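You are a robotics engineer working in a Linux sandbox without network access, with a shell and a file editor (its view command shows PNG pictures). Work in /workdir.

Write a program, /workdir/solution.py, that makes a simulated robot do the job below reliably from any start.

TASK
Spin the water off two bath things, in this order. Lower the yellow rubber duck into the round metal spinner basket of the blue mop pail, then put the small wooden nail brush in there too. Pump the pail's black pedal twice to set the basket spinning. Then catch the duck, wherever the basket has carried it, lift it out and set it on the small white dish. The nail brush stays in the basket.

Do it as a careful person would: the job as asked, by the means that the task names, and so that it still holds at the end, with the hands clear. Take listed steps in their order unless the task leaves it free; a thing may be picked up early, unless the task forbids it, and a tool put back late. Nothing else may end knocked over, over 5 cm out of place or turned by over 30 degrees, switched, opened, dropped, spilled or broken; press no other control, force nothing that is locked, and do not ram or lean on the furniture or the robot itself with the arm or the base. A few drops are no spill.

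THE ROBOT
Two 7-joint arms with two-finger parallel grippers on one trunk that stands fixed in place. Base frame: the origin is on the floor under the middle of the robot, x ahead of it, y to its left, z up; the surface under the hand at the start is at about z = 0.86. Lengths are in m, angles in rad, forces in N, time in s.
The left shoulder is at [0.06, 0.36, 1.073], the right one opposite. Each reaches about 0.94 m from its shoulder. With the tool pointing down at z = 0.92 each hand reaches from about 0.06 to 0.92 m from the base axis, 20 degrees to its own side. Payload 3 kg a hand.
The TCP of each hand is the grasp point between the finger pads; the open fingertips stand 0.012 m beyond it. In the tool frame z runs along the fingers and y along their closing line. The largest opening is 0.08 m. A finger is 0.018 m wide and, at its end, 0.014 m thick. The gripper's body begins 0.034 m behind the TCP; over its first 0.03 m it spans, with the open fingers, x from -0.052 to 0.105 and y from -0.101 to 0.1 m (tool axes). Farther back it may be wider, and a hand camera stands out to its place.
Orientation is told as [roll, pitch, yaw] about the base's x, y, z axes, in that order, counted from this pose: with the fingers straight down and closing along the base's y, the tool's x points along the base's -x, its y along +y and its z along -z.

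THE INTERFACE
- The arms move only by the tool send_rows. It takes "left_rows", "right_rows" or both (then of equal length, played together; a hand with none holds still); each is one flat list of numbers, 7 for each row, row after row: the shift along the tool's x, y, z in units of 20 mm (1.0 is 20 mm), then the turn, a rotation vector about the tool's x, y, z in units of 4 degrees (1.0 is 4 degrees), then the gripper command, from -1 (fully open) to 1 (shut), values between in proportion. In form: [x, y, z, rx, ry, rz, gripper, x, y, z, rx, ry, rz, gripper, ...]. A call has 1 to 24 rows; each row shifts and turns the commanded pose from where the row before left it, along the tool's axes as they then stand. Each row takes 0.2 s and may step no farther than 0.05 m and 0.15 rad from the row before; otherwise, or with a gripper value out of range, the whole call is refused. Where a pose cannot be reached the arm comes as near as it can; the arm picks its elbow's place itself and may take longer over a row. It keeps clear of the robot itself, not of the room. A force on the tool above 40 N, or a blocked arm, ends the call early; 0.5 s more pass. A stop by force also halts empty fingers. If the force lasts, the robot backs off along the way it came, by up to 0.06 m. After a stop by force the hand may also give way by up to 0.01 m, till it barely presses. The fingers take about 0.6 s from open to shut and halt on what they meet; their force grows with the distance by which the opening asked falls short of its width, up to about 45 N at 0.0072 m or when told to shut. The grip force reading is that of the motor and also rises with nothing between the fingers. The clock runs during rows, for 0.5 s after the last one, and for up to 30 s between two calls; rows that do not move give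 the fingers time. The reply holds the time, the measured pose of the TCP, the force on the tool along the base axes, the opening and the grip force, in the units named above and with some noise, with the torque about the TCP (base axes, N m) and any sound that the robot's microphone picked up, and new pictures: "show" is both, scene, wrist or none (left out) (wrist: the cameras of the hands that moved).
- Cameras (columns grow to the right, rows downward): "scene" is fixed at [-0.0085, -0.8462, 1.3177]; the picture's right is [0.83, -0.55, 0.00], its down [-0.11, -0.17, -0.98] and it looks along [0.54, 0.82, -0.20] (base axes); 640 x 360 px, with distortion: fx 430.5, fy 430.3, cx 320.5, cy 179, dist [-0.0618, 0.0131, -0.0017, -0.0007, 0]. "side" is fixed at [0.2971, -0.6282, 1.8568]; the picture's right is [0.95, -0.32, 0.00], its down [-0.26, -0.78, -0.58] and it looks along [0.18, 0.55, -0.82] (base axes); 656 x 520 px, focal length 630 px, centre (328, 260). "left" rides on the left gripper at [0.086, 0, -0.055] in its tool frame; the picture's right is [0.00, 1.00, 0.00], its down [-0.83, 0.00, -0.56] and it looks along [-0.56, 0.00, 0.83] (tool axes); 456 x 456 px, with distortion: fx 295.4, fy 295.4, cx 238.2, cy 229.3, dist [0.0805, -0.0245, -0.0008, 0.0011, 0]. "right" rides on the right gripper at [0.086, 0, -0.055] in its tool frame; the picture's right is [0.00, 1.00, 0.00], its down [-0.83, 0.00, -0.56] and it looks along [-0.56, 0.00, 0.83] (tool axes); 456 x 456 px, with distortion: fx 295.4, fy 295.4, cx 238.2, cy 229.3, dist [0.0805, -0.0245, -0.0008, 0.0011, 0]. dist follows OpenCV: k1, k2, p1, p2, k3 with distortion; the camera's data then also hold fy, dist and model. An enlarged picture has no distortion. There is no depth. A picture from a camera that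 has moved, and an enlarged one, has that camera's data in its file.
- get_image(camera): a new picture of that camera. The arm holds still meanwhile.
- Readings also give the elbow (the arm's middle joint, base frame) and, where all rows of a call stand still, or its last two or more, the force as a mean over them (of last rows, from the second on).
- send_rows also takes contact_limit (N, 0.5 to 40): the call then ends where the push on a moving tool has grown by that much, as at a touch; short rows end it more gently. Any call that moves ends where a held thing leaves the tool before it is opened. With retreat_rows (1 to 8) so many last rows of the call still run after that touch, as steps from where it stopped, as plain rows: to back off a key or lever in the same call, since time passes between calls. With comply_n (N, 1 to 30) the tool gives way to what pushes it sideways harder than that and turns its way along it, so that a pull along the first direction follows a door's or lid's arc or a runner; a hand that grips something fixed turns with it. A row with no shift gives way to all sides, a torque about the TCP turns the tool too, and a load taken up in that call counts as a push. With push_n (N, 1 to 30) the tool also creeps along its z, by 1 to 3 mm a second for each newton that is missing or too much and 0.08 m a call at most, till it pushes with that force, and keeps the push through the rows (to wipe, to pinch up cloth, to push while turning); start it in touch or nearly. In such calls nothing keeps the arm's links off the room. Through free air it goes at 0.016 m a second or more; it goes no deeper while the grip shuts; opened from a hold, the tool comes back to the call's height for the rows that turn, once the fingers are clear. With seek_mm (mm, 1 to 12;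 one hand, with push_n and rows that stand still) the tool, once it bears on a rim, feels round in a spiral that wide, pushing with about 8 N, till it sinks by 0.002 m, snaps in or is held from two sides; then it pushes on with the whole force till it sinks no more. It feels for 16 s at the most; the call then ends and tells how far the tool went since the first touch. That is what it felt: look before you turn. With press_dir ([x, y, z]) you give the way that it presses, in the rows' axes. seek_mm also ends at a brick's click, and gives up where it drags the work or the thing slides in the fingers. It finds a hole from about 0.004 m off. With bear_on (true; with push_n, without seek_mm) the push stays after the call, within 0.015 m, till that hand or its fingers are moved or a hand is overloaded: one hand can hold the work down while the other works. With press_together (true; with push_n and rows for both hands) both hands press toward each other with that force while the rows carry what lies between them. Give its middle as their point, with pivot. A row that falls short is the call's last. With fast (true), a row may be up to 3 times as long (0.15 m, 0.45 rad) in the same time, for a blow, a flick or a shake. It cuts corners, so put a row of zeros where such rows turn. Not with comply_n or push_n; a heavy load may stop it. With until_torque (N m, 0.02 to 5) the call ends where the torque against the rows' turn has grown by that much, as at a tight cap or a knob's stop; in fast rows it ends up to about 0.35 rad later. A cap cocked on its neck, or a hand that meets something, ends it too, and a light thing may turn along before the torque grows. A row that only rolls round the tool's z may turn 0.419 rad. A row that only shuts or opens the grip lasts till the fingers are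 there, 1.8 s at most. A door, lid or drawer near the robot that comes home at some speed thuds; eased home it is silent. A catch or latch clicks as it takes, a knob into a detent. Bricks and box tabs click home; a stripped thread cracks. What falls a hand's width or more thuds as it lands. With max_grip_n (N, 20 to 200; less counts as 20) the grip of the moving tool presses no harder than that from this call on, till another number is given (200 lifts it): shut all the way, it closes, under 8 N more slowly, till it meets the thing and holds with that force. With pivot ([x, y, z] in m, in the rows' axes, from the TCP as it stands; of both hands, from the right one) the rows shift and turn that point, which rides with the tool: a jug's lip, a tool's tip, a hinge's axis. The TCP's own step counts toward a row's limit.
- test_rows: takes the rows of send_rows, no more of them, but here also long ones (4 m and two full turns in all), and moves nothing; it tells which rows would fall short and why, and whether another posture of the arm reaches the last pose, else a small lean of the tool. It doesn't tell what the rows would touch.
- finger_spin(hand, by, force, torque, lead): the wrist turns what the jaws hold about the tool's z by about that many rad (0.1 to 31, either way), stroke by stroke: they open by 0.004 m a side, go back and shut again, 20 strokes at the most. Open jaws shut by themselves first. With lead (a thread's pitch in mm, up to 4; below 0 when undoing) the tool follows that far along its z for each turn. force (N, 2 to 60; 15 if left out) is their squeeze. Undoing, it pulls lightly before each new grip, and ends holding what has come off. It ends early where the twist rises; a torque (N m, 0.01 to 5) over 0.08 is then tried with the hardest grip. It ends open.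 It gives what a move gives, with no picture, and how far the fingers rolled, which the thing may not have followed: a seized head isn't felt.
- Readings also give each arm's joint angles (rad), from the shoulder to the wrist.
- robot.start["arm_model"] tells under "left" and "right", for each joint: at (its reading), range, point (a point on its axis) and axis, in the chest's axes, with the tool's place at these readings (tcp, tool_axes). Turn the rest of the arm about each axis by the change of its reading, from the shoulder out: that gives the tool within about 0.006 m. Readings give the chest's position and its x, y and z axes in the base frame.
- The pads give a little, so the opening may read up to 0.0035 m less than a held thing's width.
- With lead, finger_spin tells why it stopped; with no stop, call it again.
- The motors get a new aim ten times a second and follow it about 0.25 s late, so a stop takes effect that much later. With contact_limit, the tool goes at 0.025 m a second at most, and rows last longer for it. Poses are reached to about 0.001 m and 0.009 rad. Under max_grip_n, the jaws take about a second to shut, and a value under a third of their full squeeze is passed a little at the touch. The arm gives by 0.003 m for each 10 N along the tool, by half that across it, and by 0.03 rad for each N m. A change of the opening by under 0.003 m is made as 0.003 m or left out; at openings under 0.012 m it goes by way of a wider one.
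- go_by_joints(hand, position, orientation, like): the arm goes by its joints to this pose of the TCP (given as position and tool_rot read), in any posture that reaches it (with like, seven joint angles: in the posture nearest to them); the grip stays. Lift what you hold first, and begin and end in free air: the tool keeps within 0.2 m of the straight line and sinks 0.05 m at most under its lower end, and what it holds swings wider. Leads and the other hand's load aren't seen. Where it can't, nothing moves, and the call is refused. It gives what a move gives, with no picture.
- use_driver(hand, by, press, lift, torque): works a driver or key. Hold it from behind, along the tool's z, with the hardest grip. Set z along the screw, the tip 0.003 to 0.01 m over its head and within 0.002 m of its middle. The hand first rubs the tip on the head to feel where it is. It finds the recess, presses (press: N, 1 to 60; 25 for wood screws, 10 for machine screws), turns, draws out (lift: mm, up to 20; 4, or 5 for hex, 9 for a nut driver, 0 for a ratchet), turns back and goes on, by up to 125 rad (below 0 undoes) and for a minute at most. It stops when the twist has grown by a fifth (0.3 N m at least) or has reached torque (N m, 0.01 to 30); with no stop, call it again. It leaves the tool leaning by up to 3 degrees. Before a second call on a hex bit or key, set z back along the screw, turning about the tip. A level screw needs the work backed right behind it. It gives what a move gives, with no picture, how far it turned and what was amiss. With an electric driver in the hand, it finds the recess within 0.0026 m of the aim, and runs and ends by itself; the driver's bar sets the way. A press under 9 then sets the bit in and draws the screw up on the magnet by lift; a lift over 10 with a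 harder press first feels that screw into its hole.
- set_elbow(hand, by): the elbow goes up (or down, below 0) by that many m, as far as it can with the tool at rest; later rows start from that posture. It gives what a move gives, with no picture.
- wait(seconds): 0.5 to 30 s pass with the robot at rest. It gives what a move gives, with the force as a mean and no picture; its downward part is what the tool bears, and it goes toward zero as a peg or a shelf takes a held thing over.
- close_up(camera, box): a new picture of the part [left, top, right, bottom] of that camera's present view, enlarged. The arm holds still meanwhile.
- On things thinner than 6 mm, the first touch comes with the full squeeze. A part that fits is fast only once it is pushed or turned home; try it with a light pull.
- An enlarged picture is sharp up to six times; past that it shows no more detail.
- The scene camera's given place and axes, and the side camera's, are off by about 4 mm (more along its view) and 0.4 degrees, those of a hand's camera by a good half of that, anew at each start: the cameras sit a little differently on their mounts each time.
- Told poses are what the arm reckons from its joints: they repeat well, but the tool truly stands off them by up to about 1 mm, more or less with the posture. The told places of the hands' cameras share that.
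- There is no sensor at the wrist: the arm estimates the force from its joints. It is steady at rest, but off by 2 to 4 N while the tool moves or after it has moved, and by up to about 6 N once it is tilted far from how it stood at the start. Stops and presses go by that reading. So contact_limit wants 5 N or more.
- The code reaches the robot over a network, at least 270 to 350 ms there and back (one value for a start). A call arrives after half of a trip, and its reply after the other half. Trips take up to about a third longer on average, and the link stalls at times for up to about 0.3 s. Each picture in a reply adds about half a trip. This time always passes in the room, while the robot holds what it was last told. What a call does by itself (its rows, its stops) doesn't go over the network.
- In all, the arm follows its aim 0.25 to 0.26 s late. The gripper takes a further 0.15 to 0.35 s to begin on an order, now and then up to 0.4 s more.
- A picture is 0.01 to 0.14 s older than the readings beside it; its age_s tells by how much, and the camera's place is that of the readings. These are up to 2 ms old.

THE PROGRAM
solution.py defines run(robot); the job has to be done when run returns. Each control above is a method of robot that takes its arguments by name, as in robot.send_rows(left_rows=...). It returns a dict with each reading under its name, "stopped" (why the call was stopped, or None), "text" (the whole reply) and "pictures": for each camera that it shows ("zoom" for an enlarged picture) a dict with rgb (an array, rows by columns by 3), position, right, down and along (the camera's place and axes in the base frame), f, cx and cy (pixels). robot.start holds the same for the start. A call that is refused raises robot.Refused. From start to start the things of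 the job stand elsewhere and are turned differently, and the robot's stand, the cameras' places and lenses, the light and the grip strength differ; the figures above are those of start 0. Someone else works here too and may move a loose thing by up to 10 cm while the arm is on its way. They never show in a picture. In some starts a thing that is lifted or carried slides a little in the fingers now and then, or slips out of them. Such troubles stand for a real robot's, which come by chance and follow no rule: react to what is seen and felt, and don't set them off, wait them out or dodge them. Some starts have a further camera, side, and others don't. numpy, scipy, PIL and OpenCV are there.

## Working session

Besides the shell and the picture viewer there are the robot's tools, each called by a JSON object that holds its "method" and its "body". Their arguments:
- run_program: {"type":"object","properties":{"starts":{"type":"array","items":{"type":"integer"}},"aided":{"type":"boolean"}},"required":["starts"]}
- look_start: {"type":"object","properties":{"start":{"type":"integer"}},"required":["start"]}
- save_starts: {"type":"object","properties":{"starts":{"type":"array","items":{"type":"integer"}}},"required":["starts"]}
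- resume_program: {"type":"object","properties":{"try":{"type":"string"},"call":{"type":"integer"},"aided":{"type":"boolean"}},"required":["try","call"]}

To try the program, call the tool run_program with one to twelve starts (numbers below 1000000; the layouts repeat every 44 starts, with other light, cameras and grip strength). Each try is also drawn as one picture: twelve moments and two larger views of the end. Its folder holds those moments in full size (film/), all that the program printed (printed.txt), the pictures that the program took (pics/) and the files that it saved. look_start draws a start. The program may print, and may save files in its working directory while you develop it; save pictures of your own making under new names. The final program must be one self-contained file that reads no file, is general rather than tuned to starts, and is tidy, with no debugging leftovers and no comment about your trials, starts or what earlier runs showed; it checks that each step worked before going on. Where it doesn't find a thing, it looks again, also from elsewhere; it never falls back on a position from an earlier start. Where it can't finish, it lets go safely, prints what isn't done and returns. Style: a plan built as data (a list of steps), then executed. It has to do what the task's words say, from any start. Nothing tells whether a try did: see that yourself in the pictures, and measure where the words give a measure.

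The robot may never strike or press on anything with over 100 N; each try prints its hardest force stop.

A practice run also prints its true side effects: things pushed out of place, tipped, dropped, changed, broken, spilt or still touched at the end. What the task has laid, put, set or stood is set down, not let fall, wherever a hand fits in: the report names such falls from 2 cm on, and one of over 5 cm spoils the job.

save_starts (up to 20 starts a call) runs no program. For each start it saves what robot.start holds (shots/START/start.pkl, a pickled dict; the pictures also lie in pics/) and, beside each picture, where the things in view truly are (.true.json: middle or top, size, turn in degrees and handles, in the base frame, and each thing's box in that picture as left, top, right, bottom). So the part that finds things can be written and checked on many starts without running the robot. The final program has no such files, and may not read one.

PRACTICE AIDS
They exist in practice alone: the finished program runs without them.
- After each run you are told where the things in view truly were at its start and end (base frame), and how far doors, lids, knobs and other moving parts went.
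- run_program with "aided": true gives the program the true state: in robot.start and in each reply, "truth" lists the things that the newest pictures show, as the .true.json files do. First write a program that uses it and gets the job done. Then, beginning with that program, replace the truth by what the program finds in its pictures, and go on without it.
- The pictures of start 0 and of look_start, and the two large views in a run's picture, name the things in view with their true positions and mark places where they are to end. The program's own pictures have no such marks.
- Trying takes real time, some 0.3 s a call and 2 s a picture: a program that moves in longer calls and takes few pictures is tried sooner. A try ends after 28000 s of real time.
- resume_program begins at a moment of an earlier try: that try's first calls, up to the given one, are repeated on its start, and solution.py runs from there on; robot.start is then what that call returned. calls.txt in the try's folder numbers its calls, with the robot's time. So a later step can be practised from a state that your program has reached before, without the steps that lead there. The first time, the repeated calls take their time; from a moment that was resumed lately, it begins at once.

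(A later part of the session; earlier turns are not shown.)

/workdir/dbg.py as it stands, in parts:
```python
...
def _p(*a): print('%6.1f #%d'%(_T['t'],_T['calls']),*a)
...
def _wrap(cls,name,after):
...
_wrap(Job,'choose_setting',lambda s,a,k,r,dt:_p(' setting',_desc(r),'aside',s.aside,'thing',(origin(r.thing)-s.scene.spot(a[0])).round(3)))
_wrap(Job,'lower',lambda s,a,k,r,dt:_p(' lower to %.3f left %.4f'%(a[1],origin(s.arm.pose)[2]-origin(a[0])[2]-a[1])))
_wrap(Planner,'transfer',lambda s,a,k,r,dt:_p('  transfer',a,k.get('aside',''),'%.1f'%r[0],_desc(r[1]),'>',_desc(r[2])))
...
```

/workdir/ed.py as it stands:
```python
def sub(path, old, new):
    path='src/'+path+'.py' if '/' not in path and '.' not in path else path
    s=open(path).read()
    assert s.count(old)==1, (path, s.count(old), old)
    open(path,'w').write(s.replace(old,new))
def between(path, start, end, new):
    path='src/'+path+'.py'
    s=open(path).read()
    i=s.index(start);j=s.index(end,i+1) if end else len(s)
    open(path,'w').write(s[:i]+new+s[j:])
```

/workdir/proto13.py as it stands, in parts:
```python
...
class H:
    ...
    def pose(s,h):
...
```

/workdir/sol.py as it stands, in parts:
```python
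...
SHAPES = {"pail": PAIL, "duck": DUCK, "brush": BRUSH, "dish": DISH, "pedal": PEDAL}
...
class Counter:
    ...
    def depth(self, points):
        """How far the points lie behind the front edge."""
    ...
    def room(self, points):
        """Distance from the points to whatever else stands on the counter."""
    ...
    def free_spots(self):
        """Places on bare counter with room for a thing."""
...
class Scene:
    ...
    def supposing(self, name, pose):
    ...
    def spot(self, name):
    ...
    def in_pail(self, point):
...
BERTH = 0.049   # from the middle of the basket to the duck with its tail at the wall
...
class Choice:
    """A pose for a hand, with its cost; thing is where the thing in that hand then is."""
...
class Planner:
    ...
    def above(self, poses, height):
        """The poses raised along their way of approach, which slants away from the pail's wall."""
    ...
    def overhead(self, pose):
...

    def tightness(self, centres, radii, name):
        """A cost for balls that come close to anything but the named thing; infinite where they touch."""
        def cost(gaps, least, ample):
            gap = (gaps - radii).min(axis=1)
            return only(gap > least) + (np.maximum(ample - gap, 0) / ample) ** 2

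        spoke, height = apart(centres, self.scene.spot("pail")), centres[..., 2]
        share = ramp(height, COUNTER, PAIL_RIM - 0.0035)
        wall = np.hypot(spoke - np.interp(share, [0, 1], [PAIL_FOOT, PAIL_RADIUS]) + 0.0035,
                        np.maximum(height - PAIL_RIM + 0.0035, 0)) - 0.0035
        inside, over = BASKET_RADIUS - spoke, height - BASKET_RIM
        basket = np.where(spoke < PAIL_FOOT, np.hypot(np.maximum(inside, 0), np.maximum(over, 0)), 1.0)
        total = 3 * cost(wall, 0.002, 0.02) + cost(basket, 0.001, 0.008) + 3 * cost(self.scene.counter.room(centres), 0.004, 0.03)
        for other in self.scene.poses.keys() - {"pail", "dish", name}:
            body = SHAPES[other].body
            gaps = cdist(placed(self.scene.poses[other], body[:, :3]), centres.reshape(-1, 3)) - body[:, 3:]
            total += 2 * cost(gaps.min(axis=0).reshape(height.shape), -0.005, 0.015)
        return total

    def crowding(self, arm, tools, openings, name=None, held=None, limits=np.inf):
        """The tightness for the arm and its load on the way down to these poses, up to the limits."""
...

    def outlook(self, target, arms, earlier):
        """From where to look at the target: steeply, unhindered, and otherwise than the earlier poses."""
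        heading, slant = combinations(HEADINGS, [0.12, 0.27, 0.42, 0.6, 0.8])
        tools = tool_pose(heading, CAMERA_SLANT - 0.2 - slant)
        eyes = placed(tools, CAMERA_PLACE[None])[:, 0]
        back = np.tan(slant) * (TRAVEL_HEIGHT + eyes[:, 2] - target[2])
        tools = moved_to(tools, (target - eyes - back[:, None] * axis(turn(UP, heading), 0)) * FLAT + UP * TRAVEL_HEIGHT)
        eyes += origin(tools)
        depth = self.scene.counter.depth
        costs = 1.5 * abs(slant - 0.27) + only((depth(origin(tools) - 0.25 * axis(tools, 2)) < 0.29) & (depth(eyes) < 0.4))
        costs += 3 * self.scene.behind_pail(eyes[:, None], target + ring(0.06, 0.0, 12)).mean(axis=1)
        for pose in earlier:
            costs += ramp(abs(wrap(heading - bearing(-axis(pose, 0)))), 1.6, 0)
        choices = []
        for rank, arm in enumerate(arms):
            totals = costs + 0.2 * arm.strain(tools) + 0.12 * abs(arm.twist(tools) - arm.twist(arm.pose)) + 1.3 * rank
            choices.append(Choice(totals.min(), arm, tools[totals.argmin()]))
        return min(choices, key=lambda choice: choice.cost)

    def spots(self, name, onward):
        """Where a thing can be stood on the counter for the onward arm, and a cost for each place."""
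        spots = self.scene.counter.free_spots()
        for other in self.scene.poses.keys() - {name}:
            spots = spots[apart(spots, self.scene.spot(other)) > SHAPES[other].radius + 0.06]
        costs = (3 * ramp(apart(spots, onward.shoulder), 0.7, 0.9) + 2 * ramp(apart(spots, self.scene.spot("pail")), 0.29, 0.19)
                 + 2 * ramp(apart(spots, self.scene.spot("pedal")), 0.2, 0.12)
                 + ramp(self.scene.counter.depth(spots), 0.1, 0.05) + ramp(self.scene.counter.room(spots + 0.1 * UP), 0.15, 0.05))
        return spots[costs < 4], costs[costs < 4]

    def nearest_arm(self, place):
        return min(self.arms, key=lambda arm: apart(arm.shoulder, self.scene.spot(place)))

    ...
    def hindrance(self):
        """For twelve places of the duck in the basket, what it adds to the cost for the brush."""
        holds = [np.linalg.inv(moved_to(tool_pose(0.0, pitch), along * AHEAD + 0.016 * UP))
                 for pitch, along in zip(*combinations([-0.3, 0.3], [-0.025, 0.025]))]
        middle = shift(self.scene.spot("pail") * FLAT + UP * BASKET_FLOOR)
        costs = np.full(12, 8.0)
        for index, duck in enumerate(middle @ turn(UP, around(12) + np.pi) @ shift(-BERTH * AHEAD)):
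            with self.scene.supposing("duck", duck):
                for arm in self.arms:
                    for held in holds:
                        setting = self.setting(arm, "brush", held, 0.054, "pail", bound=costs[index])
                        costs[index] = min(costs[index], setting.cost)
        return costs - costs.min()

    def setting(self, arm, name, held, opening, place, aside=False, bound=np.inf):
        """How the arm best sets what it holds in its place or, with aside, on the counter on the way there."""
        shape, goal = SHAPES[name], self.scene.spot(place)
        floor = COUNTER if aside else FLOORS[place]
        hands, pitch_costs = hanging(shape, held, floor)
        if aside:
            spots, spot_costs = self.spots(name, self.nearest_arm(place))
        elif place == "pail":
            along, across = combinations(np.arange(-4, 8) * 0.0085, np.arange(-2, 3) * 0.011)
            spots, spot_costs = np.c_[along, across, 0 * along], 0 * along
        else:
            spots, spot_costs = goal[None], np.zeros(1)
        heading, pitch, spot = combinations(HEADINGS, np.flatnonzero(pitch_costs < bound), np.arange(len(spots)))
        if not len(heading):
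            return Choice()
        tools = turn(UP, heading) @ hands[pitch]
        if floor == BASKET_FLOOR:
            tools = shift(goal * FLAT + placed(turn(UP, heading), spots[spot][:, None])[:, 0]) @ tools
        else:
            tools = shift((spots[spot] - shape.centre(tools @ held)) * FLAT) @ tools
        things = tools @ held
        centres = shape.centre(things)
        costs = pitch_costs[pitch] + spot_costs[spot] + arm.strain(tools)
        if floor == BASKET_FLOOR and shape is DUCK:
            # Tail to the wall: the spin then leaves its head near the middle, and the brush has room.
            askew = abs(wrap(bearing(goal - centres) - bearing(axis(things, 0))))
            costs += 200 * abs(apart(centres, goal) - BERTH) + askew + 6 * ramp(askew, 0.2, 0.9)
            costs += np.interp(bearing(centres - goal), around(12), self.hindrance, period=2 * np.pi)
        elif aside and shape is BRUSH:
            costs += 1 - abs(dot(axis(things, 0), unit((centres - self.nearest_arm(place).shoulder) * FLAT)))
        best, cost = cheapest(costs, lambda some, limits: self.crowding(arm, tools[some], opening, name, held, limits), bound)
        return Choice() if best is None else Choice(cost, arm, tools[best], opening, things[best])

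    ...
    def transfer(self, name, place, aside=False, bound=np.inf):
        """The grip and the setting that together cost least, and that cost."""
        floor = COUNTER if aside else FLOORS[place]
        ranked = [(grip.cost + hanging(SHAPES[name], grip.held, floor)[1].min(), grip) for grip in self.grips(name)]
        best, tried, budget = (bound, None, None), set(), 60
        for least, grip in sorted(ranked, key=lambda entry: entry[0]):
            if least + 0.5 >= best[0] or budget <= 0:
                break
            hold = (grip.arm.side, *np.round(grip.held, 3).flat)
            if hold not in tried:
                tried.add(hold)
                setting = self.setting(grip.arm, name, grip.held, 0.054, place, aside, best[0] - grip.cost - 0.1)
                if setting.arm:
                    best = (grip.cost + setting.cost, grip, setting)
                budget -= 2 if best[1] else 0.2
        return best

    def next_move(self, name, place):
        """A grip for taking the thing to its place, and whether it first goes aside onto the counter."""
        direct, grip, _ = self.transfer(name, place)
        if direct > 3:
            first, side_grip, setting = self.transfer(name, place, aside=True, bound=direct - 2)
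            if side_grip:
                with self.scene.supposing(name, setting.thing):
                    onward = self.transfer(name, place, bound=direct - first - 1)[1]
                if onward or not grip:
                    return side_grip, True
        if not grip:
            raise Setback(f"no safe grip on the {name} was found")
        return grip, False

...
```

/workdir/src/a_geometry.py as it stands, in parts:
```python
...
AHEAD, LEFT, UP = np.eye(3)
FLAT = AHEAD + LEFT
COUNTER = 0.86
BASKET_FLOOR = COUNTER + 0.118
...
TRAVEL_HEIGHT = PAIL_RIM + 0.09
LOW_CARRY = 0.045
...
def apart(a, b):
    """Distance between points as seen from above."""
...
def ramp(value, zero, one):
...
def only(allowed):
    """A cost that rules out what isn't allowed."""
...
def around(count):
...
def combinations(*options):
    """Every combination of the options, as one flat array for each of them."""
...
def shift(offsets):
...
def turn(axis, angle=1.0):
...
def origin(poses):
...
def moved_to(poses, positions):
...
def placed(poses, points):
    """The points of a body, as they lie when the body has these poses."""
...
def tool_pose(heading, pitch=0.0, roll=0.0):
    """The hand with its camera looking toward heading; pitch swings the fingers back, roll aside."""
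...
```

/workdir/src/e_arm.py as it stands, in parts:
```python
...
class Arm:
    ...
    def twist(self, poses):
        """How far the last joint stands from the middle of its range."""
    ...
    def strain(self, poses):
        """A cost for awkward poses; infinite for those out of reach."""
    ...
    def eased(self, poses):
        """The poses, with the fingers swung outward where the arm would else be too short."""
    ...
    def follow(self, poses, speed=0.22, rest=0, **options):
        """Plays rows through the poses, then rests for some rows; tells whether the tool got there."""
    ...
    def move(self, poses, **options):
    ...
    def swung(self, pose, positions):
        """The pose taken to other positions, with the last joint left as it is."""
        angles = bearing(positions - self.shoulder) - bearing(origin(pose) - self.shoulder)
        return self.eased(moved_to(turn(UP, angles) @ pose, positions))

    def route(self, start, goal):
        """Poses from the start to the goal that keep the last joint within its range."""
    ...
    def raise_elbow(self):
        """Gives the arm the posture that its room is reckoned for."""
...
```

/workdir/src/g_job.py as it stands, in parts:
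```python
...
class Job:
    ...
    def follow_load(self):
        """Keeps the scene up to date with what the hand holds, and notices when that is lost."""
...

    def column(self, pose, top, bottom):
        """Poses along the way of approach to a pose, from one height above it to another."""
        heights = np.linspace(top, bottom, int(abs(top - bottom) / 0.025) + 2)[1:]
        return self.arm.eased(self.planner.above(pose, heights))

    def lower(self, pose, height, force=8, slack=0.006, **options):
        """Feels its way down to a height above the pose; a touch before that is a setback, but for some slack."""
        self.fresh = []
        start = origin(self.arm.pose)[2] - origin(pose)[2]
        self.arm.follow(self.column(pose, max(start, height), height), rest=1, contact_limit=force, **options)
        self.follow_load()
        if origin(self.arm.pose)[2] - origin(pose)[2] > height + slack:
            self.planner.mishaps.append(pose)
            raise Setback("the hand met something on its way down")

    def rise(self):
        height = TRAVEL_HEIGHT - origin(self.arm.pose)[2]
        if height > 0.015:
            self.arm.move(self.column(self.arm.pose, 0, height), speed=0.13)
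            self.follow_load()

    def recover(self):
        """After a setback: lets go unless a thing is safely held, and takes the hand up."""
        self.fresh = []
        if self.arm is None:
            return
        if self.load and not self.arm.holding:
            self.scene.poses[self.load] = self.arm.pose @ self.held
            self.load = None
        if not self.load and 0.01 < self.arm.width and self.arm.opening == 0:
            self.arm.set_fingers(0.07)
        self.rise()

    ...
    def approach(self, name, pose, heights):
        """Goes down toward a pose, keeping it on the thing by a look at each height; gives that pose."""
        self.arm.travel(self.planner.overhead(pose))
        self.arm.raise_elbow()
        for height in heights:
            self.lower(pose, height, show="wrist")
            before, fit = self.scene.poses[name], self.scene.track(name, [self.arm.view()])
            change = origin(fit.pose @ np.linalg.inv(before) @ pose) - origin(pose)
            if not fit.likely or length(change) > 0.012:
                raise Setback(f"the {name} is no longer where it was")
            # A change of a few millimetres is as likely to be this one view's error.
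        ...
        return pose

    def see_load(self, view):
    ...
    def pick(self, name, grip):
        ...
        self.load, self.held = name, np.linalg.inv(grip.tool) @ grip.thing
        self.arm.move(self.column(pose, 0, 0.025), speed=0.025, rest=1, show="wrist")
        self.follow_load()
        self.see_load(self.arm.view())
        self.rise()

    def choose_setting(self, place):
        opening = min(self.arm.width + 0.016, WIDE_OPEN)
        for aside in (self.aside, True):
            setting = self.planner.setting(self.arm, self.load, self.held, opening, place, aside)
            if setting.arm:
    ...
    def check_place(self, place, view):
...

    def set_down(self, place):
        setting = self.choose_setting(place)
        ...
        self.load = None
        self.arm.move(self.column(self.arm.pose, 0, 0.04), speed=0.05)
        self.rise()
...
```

```bash
cd /workdir && python3 - <<'E'
from ed import *
sub('f_planner','''    def tightness(self,''','''    def column(self, arm, pose, first, last):
        """Poses along the way of approach to a pose, from one height above it to another."""
        heights = np.linspace(first, last, int(abs(first - last) / 0.035) + 2)
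        return arm.eased(self.above(pose, heights[1:]))

    def ascent(self, arm, pose):
        return self.column(arm, pose, 0, TRAVEL_HEIGHT - origin(pose)[2])

    def tightness(self,''')
sub('f_planner','''    def outlook(self,''','''    def low_way(self, arm, start, other, name, held, limit):
        """A way close over the counter to where a load best changes height, if there is room.

        That is beside the pail, far from the edge and other things, and turned for the other pose.
        """
        counter, spots = self.scene.counter, self.scene.counter.free_spots()
        spots = np.vstack([spots[apart(spots, origin(start)) < 0.3], origin(start)]) * FLAT
        ends = np.vstack([arm.swung(pose, spots + UP * origin(start)[2]) for pose in (start, other)])
        spots = np.tile(spots + UP * (COUNTER + 0.03), (2, 1))
        costs = ramp(counter.depth(spots), 0.17, 0.04) + 0.7 * ramp(counter.room(spots), 0.17, 0.04)
        costs += 2 * apart(spots, self.scene.spot("pail")) + 0.3 * apart(spots, origin(start))
        costs += 2 * ramp(abs(arm.twist(ends) - arm.twist(other)), 0.8, 5) + 0.2 * arm.strain(ends)
        costs += only(self.crowding(arm, ends, arm.width, name, held, limit) < limit)
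        for index in np.argsort(costs)[:min(np.isfinite(costs).sum(), 20)]:
            way = arm.route(start, ends[index])
            if self.crowding(arm, way, arm.width, name, held).max() < limit:
                return [start, *way]
        return []

    def haul(self, arm, goal, name, held):
        """The legs of a way that brings a load to above the goal, high only to pass the pail."""
        def on_counter(pose):
            return origin(pose)[2] < BASKET_FLOOR + 0.02 and not self.scene.in_pail(origin(pose))

        low_goal, outset, finish = self.above(goal, LOW_CARRY), [], []
        if on_counter(arm.pose):
            start = self.above(arm.pose, COUNTER + LOW_CARRY - placed(arm.pose @ held, SHAPES[name].hull)[:, 2].min())
            limit = 0.5 + min(self.crowding(arm, start[None], arm.width, name, held)[0], 3)
            direct = [start, *arm.route(start, low_goal)]
            if on_counter(goal) and self.crowding(arm, np.array(direct), arm.width, name, held).max() < limit:
                return [direct]
            outset = self.low_way(arm, start, goal, name, held, limit)
        up = self.ascent(arm, outset[-1] if outset else arm.pose)
        if on_counter(goal):
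            finish = self.low_way(arm, low_goal, up[-1], name, held, 0.5)[::-1]
        down = [*self.ascent(arm, finish[0])[::-1], finish[0]] if finish else [self.overhead(goal)]
        aloft = [*up, up[-1], *arm.route(up[-1], down[0]), *arm.eased(np.array(down))]
        return [leg for leg in (outset, aloft, finish[1:]) if leg]

    def outlook(self,''')
sub('e_arm','return self.eased(moved_to(turn(UP, angles) @ pose, positions))','return moved_to(turn(UP, angles) @ pose, positions)')
sub('f_planner','''    def setting(self, arm, name, held, opening, place, aside=False, bound=np.inf):
        """How the arm best sets what it holds in its place or, with aside, on the counter on the way there."""
''','''    def setting(self, grip, name, opening, place, aside=False, bound=np.inf):
        """How a gripped thing is best set in its place or, with aside, on the counter on the way."""
        arm, held = grip.arm, grip.held
''')
sub('f_planner','''        costs = pitch_costs[pitch] + spot_costs[spot] + arm.strain(tools)
''','''        costs = pitch_costs[pitch] + spot_costs[spot] + arm.strain(tools)
        costs += 0.1 * abs(arm.twist(tools) - arm.twist(grip.tool))
''')
between('f_planner','        holds = [np.linalg.inv','        return costs - costs.min()','''        middle = shift(self.scene.spot("pail") * FLAT + UP * BASKET_FLOOR)
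        pitch, along = combinations([-0.3, 0.3], [-0.025, 0.025])
        tools = middle @ moved_to(tool_pose(0.0, pitch), np.outer(along, AHEAD) + 0.016 * UP)
        grips = [Choice(0.0, arm, tool, thing=middle) for arm in self.arms for tool in tools]
        costs = np.full(12, 8.0)
        for index, duck in enumerate(middle @ turn(UP, around(12) + np.pi) @ shift(-BERTH * AHEAD)):
            with self.scene.supposing("duck", duck):
                for grip in grips:
                    setting = self.setting(grip, "brush", 0.054, "pail", bound=costs[index])
                    costs[index] = min(costs[index], setting.cost)
''')
sub('f_planner','setting = self.setting(grip.arm, name, grip.held, 0.054, place, aside, best[0] - grip.cost - 0.1)','setting = self.setting(grip, name, 0.054, place, aside, best[0] - grip.cost - 0.1)')
between('g_job','    def column(self','    def lower(','')
sub('g_job','self.arm.follow(self.column(pose, max(start, height), height), rest=1, contact_limit=force, **options)','''way = self.planner.column(self.arm, pose, max(start, height), height)
        self.arm.follow(way, rest=1, contact_limit=force, **options)''')
between('g_job','    def rise(self):','    def recover(','''    def rise(self):
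        if origin(self.arm.pose)[2] < TRAVEL_HEIGHT - 0.015:
            self.arm.move(self.planner.ascent(self.arm, self.arm.pose))
            self.follow_load()

''')
sub('g_job','''        self.arm.move(self.column(pose, 0, 0.025), speed=0.025, rest=1, show="wrist")
        self.follow_load()
        self.see_load(self.arm.view())
        self.rise()
''','''        self.arm.move([self.planner.above(pose, 0.025)], speed=0.025, rest=1, show="wrist")
        self.follow_load()
        self.see_load(self.arm.view())
''')
sub('g_job','''        for aside in (self.aside, True):
            setting = self.planner.setting(self.arm, self.load, self.held, opening, place, aside)''','''        grip = Choice(0.0, self.arm, self.arm.pose, thing=self.arm.pose @ self.held)
        for aside in (self.aside, True):
            setting = self.planner.setting(grip, self.load, opening, place, aside)''')
between('g_job','    def set_down(self, place):','        self.arm.raise_elbow()\n        self.lower(setting.tool, 0.02','''    def haul(self, goal, show="none"):
        *first_legs, last_leg = self.planner.haul(self.arm, goal, self.load, self.held)
        for leg in first_legs:
            self.arm.move(leg)
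            self.follow_load()
        self.arm.move(last_leg, rest=1, show=show)
        self.follow_load()

    def set_down(self, place):
        self.haul(self.choose_setting(place).tool, show="wrist")
        view = self.arm.view()
        self.see_load(view)
        self.check_place(place, view)
        setting = self.choose_setting(place)
        self.haul(setting.tool)
''')
sub('g_job','self.arm.move(self.column(self.arm.pose, 0, 0.04), speed=0.05)','self.arm.move([self.planner.above(self.arm.pose, 0.04)], speed=0.05)')
E
grep -n "\.setting(\|\.route(" t*.py | head; cat mk.sh build.sh; cat t16.py
```

```text
t16.py:27:        st=pl.setting(g.arm,name,held,0.054,place,aside)
#!/bin/bash
cd /workdir && ./build.sh && cat sol.py dbg.py > solution.py && python3 -c "import solution"
#!/bin/bash
cd /workdir && cat src/[a-z]_*.py > sol.py
import sys,time,os,lib
from sol import *
class R:pass
def tpose(name,t):
    k={'pail':'basket'}.get(name,name);x=t[k]
    if name=='pail':return shift(np.array(x['top'])*FLAT+UP*COUNTER)
    if name=='pedal':return shift(np.array(t['basket']['top'])*FLAT+UP*COUNTER)@turn(UP,bearing(np.array(x['axis']))-np.pi/2)
    p=shift(np.array(x['centre'])*FLAT+UP*(COUNTER+SHAPES[name].rests[0][1]))@turn(UP,np.radians(x['yaw']))
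    return p
def desc(c):
    a=c.arm;lean=np.arccos(min(1,-c.tool[2,2]))
    return f"{a.side[0]} c{c.cost:4.1f} lean{lean:4.2f} sp{a.span(c.tool):.2f} tw{a.twist(c.tool):4.1f}"
def setup(s):
    d,t=lib.load(s)
    r=R();r.start=d;job=Job(r);sc=job.scene
    for n in SHAPES:sc.note(n,tpose(n,t))
    c=sc.counter;c.inward=np.array(t['pedal']['axis'],float);c.edge=sc.spot('pail')@c.inward-0.14
    c.revise=lambda:None;dd=c.depth(c.cells);c.levels[:]=np.where((dd>0)&(dd<0.31),0,9);c.field=None
    return job,t
def carry(job,name,place):
    sc,pl=job.scene,job.planner;out=''
    for i in range(4):
        t0=time.time()
        try:g,aside=pl.next_move(name,place)
        except Setback as e:return out+f' FAIL {e}'
        held=np.linalg.inv(g.tool)@g.thing
        st=pl.setting(g.arm,name,held,0.054,place,aside)
        skew=np.degrees(wrap(2*(bearing(axis(g.tool,0))-bearing(axis(sc.poses[name],0))))/2)
        out+=f' [{"aside " if aside else ""}{desc(g)} sk{skew:3.0f} > {desc(st)} {time.time()-t0:.1f}s]'
        th=st.thing;fl=sc.floor_under(SHAPES[name],origin(th))
        sc.note(name,shift(origin(th)*FLAT+UP*(fl+SHAPES[name].rests[0][1]))@turn(UP,bearing(axis(th,0))))
        if not aside:
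            if place=='pail':
                v=sc.spot('pail')-origin(th);lv,pc=hanging(SHAPES[name],held,BASKET_FLOOR)
                out+=f" r{apart(origin(th),sc.spot('pail')):.3f} f{np.degrees(wrap(bearing(axis(th,0))-bearing(v))):.0f} fall{origin(th)[2]-origin(sc.poses[name])[2]:.3f}"
            return out
    return out+' LOOP'
if __name__=='__main__':
  for s in [int(x) for x in sys.argv[1:]]:
    job,t=setup(s);sc=job.scene
    print(s,'duck ',carry(job,'duck','pail'))
    print(s,'brush',carry(job,'brush','pail'))
    if os.environ.get('SHORT'):continue
    try:print(s,'pedal',desc(job.planner.pedal_press()))
    except Setback as e:print(s,'pedal FAIL',e)
    c=shift(sc.spot('pail'));rot=c@turn(UP,s*1.7)@np.linalg.inv(c)
    for n in GRIPS:sc.poses[n]=rot@sc.poses[n]
    print(s,'out  ',carry(job,'duck','dish'),flush=True)
```

```bash
cd /workdir && python3 - <<'E'
from ed import *
sub('f_planner','limit = 0.5 + min(self.crowding(arm, start[None], arm.width, name, held)[0], 3)','limit = 0.4 + min(self.crowding(arm, start[None], arm.width, name, held)[0], 1.1)')
sub('f_planner','name, held, 0.5)[::-1]','name, held, 0.4)[::-1]')
sub('t16.py',"st=pl.setting(g.arm,name,held,0.054,place,aside)\n","""st=pl.setting(g,name,0.054,place,aside)
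        a=g.arm;a.pose=pl.above(g.tool,0.025);a.width=0.04;t1=time.time();legs=pl.haul(a,st.tool,name,held)
        def rows(l):
            l=np.array(l);return len(l)
        hs='legs '+'/'.join('%d%s'%(len(l),'H' if max(origin(np.array(l))[:,2])>1.1 else '') for l in legs)
        for l in legs:
            l=np.array(l)
            if origin(l)[:,2].max()>1.1:hs+=' '+' '.join('d%.2f r%.2f z%.2f'%(sc.counter.depth(origin(p)),apart(origin(p),sc.spot('pail')),origin(p)[2]) for p in (l[0],l[-1]) if not sc.in_pail(origin(p)))
        out+=' {%s %.1fs}'%(hs,time.time()-t1)
""")
E
./build.sh && python3 t16.py 0 3 23 6 17 18 35 | cut -c1-330
```

```text
0 duck   {legs 4/16H d0.17 r0.23 z0.99 0.0s} [l c 0.4 lean0.00 sp0.44 tw-0.7 sk 15 > l c 0.9 lean0.00 sp0.67 tw-0.7 2.8s] r0.050 f-10 fall0.000
0 brush  {legs 9/18H d0.17 r0.28 z0.97 0.0s} [r c 0.5 lean0.30 sp0.58 tw 1.1 sk  0 > r c 2.4 lean0.00 sp0.46 tw 0.2 1.4s] r0.046 f14 fall0.016
0 pedal r c 1.4 lean0.30 sp0.42 tw 1.0
0 out    {legs 22H/8 d0.17 r0.31 z0.97 0.0s} [l c 0.2 lean0.00 sp0.67 tw-0.7 sk 15 > l c 0.1 lean0.00 sp0.43 tw-0.1 0.3s]
3 duck   {legs 2/34H/3 d0.15 r0.29 z0.99 d0.15 r0.37 z0.96 0.0s} [aside r c 0.7 lean0.45 sp0.68 tw-0.6 sk-45 > r c 0.5 lean0.45 sp0.52 tw-0.6 4.3s] {legs 5/19H d0.15 r0.34 z0.99 0.0s} [r c 0.0 lean0.00 sp0.60 tw 0.1 sk -0 > r c 0.9 lean0.00 sp0.64 tw 0.7 0.2s] r0.050 f0 fall0.000
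3 brush  {legs 15/18H d0.09 r0.24 z0.97 0.0s} [r c 0.5 lean0.45 sp0.65 tw-0.8 sk -0 > r c 2.0 lean0.00 sp0.64 tw-2.3 0.5s] r0.050 f180 fall0.018
3 pedal r c 1.0 lean0.30 sp0.60 tw 0.9
3 out    {legs 20H/2 d0.12 r0.23 z0.96 0.0s} [aside r c 0.2 lean0.00 sp0.67 tw-0.5 sk  0 > r c 0.7 lean0.00 sp0.70 tw-0.4 0.6s] {legs 8 0.0s} [l c 0.0 lean0.00 sp0.57 tw-0.7 sk 15 > l c 0.0 lean0.00 sp0.59 tw-0.6 0.1s]
23 duck   {legs 10 0.0s} [aside l c 0.7 lean0.45 sp0.67 tw 0.8 sk 45 > l c 3.5 lean0.45 sp0.55 tw 0.8 2.5s] {legs 13/17H d0.16 r0.31 z0.99 0.0s} [l c 0.4 lean0.15 sp0.64 tw-0.8 sk-45 > l c 4.8 lean0.30 sp0.70 tw-2.1 0.9s] r0.046 f-6 fall0.006
23 brush  {legs 22/18H d0.16 r0.28 z0.97 0.0s} [l c 0.3 lean0.30 sp0.51 tw 0.7 sk -0 > l c 4.3 lean0.15 sp0.70 tw-1.8 5.6s] r0.050 f0 fall0.018
23 pedal r c 1.0 lean0.30 sp0.64 tw 0.7
23 out    {legs 20H/5 d0.16 r0.25 z0.97 0.0s} [l c 2.4 lean0.15 sp0.70 tw-2.5 sk 30 > l c 0.3 lean0.15 sp0.54 tw-2.3 0.2s]
6 duck   {legs 4/18H d0.12 r0.25 z0.99 0.0s} [r c 0.0 lean0.00 sp0.60 tw-0.2 sk-15 > r c 1.1 lean0.00 sp0.62 tw 0.8 1.9s] r0.050 f10 fall0.000
6 brush  {legs 3/17H d0.15 r0.22 z0.97 0.0s} [r c 2.4 lean0.45 sp0.62 tw-2.1 sk-45 > r c 2.1 lean0.00 sp0.64 tw-2.0 0.4s] r0.049 f9 fall0.019
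6 pedal r c 1.0 lean0.30 sp0.61 tw 1.0
6 out    {legs 21H/7 d0.15 r0.25 z0.96 0.0s} [r c 0.6 lean0.15 sp0.62 tw-1.5 sk-15 > r c 1.3 lean0.30 sp0.69 tw-0.8 0.2s]
17 duck   {legs 12 0.0s} [aside l c 1.1 lean0.47 sp0.37 tw 0.1 sk-30 > l c 0.6 lean0.47 sp0.38 tw 0.8 2.0s] {legs 8/19H d0.16 r0.40 z0.99 0.0s} [l c 0.1 lean0.00 sp0.46 tw 1.4 sk -0 > l c 0.9 lean0.00 sp0.48 tw 2.1 0.3s] r0.050 f0 fall0.000
17 brush  {legs 10/18H d0.16 r0.27 z0.97 0.0s} [l c 0.6 lean0.30 sp0.37 tw-1.9 sk  0 > l c 2.2 lean0.00 sp0.47 tw-0.9 1.0s] r0.045 f0 fall0.016
17 pedal l c 2.3 lean0.30 sp0.70 tw-2.4
17 out    {legs 21H/13 d0.16 r0.27 z0.97 0.0s} [l c 0.2 lean0.00 sp0.49 tw-0.3 sk  0 > l c 0.4 lean0.00 sp0.35 tw-1.8 0.2s]
18 duck   {legs 11/17H d0.17 r0.26 z0.99 0.0s} [r c 0.3 lean0.00 sp0.58 tw-1.4 sk 30 > r c 2.5 lean0.15 sp0.40 tw-0.2 1.8s] r0.052 f-8 fall0.003
18 brush  {legs 5/18H d0.15 r0.28 z0.97 0.0s} [r c 0.4 lean0.30 sp0.37 tw-1.2 sk  0 > r c 2.0 lean0.00 sp0.42 tw-0.8 0.9s] r0.045 f0 fall0.016
18 pedal r c 2.3 lean0.45 sp0.42 tw 1.2
18 out    {legs 20H/7 d0.17 r0.26 z0.97 0.0s} [r c 0.4 lean0.00 sp0.37 tw 1.8 sk 15 > r c 0.1 lean0.00 sp0.65 tw 1.7 0.2s]
35 duck   {legs 5 0.0s} [aside l c 2.2 lean0.30 sp0.46 tw 1.6 sk 75 > l c 0.5 lean0.30 sp0.36 tw 1.6 3.6s] {legs 3/16H d0.16 r0.26 z0.99 0.0s} [r c 0.0 lean0.00 sp0.60 tw 0.7 sk  0 > r c 0.8 lean0.00 sp0.42 tw 0.8 0.3s] r0.050 f-0 fall0.000
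35 brush  {legs 11/18H d0.16 r0.23 z0.97 0.0s} [l c 0.5 lean0.30 sp0.36 tw-0.3 sk  0 > l c 2.6 lean0.15 sp0.62 tw 0.6 1.8s] r0.044 f180 fall0.018
35 pedal r c 1.2 lean0.30 sp0.38 tw 1.2
35 out    {legs 20H/12 d0.16 r0.23 z0.97 0.0s} [r c 0.3 lean0.00 sp0.41 tw-2.4 sk  0 > r c 0.7 lean0.00 sp0.70 tw-1.1 0.3s]
```

```bash
cd /workdir && python3 - <<'E'
from ed import *
sub('f_planner','''            spots, spot_costs = self.spots(name, self.nearest_arm(place))
''','''            spots, spot_costs = self.spots(name, origin(grip.thing), self.nearest_arm(place))
''')
between('f_planner','    def spots(self','    def nearest_arm','''    def spots(self, name, source, onward):
        """Where a thing from the source can wait on the counter for an arm, each place with a cost."""
        counter, pail = self.scene.counter, self.scene.spot("pail")
        spots, along = counter.free_spots(), np.cross(UP, counter.inward)
        for other in self.scene.poses.keys() - {name}:
            spots = spots[apart(spots, self.scene.spot(other)) > SHAPES[other].radius + 0.06]
        across_pail = ((spots - pail) @ along) * ((source - pail) @ along) < 0
        costs = 3 * ramp(apart(spots, onward.shoulder), 0.7, 0.9)
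        costs += 2 * ramp(apart(spots, pail), 0.29, 0.19)
        costs += 2 * ramp(apart(spots, self.scene.spot("pedal")), 0.2, 0.12)
        costs += ramp(counter.depth(spots), 0.1, 0.05)
        costs += ramp(counter.room(spots + 0.1 * UP), 0.15, 0.05)
        usable = costs < 4
        costs += 1.5 * (across_pail & ~self.scene.in_pail(source))
        return spots[usable], costs[usable]

''')
sub('f_planner','''        if direct > 3:
            first, side_grip, setting = self.transfer(name, place, aside=True, bound=direct - 2)''','''        if direct > 3.5:
            first, side_grip, setting = self.transfer(name, place, aside=True, bound=direct - 2.5)''')
sub('f_planner','bound=direct - first - 1)[1]','bound=direct - first - 1.5)[1]')
E
./build.sh && (python3 t16.py $(seq 0 21) > o1.txt & python3 t16.py $(seq 22 43) > o2.txt; wait); cat o1.txt o2.txt > o.txt; cat sum16.py; grep -c aside o.txt; grep "aside\|FAIL\|LOOP" o.txt | cut -c1-250 | sed 's/lean//g'
```

```text
import sys,re
L=sys.stdin.read().split('\n')
for a,b in zip(L[0::2],L[1::2]):
    def f(l):
        m=re.findall(r'\[(aside )?(\w) c ?([\d.]+) lean([\d.]+).*?> \w c ?([\d.]+) .*? ([\d.]+)s\]',l)
        return ' '.join(('A' if x[0] else '')+f'{x[1]}:{x[2]}/{x[4]}({float(x[5]):.0f}s)' for x in m)+' '+l.split(']')[-1]
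    print(a.split()[0],f(a),'|',f(b))
11
3 out    {legs 20H/1 d0.09 r0.26 z0.96 0.0s} [aside r c 0.2 0.00 sp0.65 tw 0.3 sk  0 > r c 0.7 0.00 sp0.70 tw-0.1 0.6s] {legs 8 0.0s} [l c 0.0 0.00 sp0.57 tw-0.4 sk 15 > l c 0.0 0.00 sp0.59 tw-0.3 0.2s]
9 brush  {legs 7 0.0s} [aside l c 0.0 0.00 sp0.60 tw 1.0 sk  0 > l c 1.8 0.00 sp0.59 tw 1.6 2.5s] {legs 4/19H d0.15 r0.29 z0.97 0.0s} [r c 0.5 0.45 sp0.60 tw-1.0 sk  0 > r c 1.9 0.00 sp0.66 tw-1.6 0.8s] r0.050 f180 fall0.018
9 out    {legs 20H/9 d0.09 r0.24 z0.96 0.0s} [aside r c 0.3 0.00 sp0.65 tw-2.0 sk  0 > r c 0.8 0.00 sp0.69 tw-0.9 0.7s] {legs 10 0.0s} [l c 0.1 0.00 sp0.56 tw-1.2 sk 15 > l c 0.1 0.00 sp0.57 tw-1.2 0.2s]
19 duck   {legs 4 0.0s} [aside l c 0.3 0.15 sp0.57 tw-0.6 sk 45 > l c 0.4 0.15 sp0.48 tw-0.6 3.5s] {legs 16/16H d0.16 r0.25 z0.99 0.0s} [r c 0.0 0.00 sp0.61 tw-1.0 sk  0 > r c 1.0 0.00 sp0.53 tw 0.7 0.3s] r0.050 f0 fall0.000
19 brush  {legs 8 0.0s} [aside l c 0.6 0.15 sp0.52 tw-0.1 sk 15 > l c 0.5 0.15 sp0.51 tw-1.0 1.8s] {legs 17/19H d0.16 r0.28 z0.97 0.0s} [r c 0.5 0.45 sp0.52 tw-0.5 sk  0 > r c 2.0 0.00 sp0.53 tw-2.3 1.0s] r0.050 f-0 fall0.018
23 duck   {legs 10 0.0s} [aside l c 0.7 0.45 sp0.67 tw 0.8 sk 45 > l c 3.5 0.45 sp0.55 tw 0.8 2.6s] {legs 13/17H d0.16 r0.31 z0.99 0.0s} [l c 0.4 0.15 sp0.64 tw-0.8 sk-45 > l c 4.8 0.30 sp0.70 tw-2.1 4.0s] r0.046 f-6 fall0.006
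29 duck   {legs 5 0.0s} [aside l c 0.7 0.15 sp0.33 tw-0.2 sk-30 > l c 0.2 0.15 sp0.37 tw-0.2 2.3s] {legs 3/17H d0.16 r0.28 z0.99 0.0s} [l c 0.2 0.00 sp0.38 tw-2.5 sk 15 > l c 1.0 0.00 sp0.47 tw-2.5 0.3s] r0.050 f-10 fall0.000
35 duck   {legs 5 0.0s} [aside l c 2.2 0.30 sp0.46 tw 1.6 sk 75 > l c 0.5 0.30 sp0.36 tw 1.6 4.2s] {legs 3/16H d0.16 r0.26 z0.99 0.0s} [r c 0.0 0.00 sp0.60 tw 0.7 sk  0 > r c 0.8 0.00 sp0.42 tw 0.8 0.4s] r0.050 f-0 fall0.000
39 duck   {legs 7 0.0s} [aside l c 0.7 0.45 sp0.61 tw 1.2 sk-45 > l c 3.2 0.45 sp0.43 tw 0.9 3.3s] {legs 6/16H d0.17 r0.27 z0.99 0.0s} [l c 0.1 0.00 sp0.52 tw-1.5 sk -0 > l c 1.4 0.00 sp0.70 tw-2.2 0.3s] r0.050 f0 fall0.000
39 brush  {legs 13 0.0s} [aside l c 0.0 0.00 sp0.53 tw 0.1 sk  0 > l c 1.3 0.00 sp0.55 tw-1.2 2.4s] {legs 10/18H d0.14 r0.26 z0.97 0.0s} [r c 0.5 0.45 sp0.58 tw-0.7 sk -0 > r c 1.9 0.00 sp0.61 tw-1.6 0.8s] r0.050 f180 fall0.018
42 brush  {legs 11 0.0s} [aside l c 0.0 0.00 sp0.51 tw-0.1 sk  0 > l c 1.8 0.00 sp0.56 tw-1.2 2.9s] {legs 3/20H d0.15 r0.29 z0.97 0.0s} [r c 0.5 0.45 sp0.60 tw-0.6 sk  0 > r c 3.3 0.00 sp0.66 tw-1.6 6.3s] r0.050 f0 fall0.018
```

```bash
cd /workdir && python3 - <<'E'
from ed import *
sub('dbg.py',"_wrap(Job,'lower'","""def _legs(s,a,k,r,dt):
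    _p(' haul',' '.join('%d:d%.2f,r%.2f,z%.2f'%(len(l),s.scene.counter.depth(origin(l[-1])),apart(origin(l[-1]),s.scene.spot('pail')),origin(l[-1])[2]) for l in r),'%.1fs'%dt)
_wrap(Planner,'haul',_legs)
_wrap(Job,'lower'""")
E
./mk.sh
```

```text
(no output)
```

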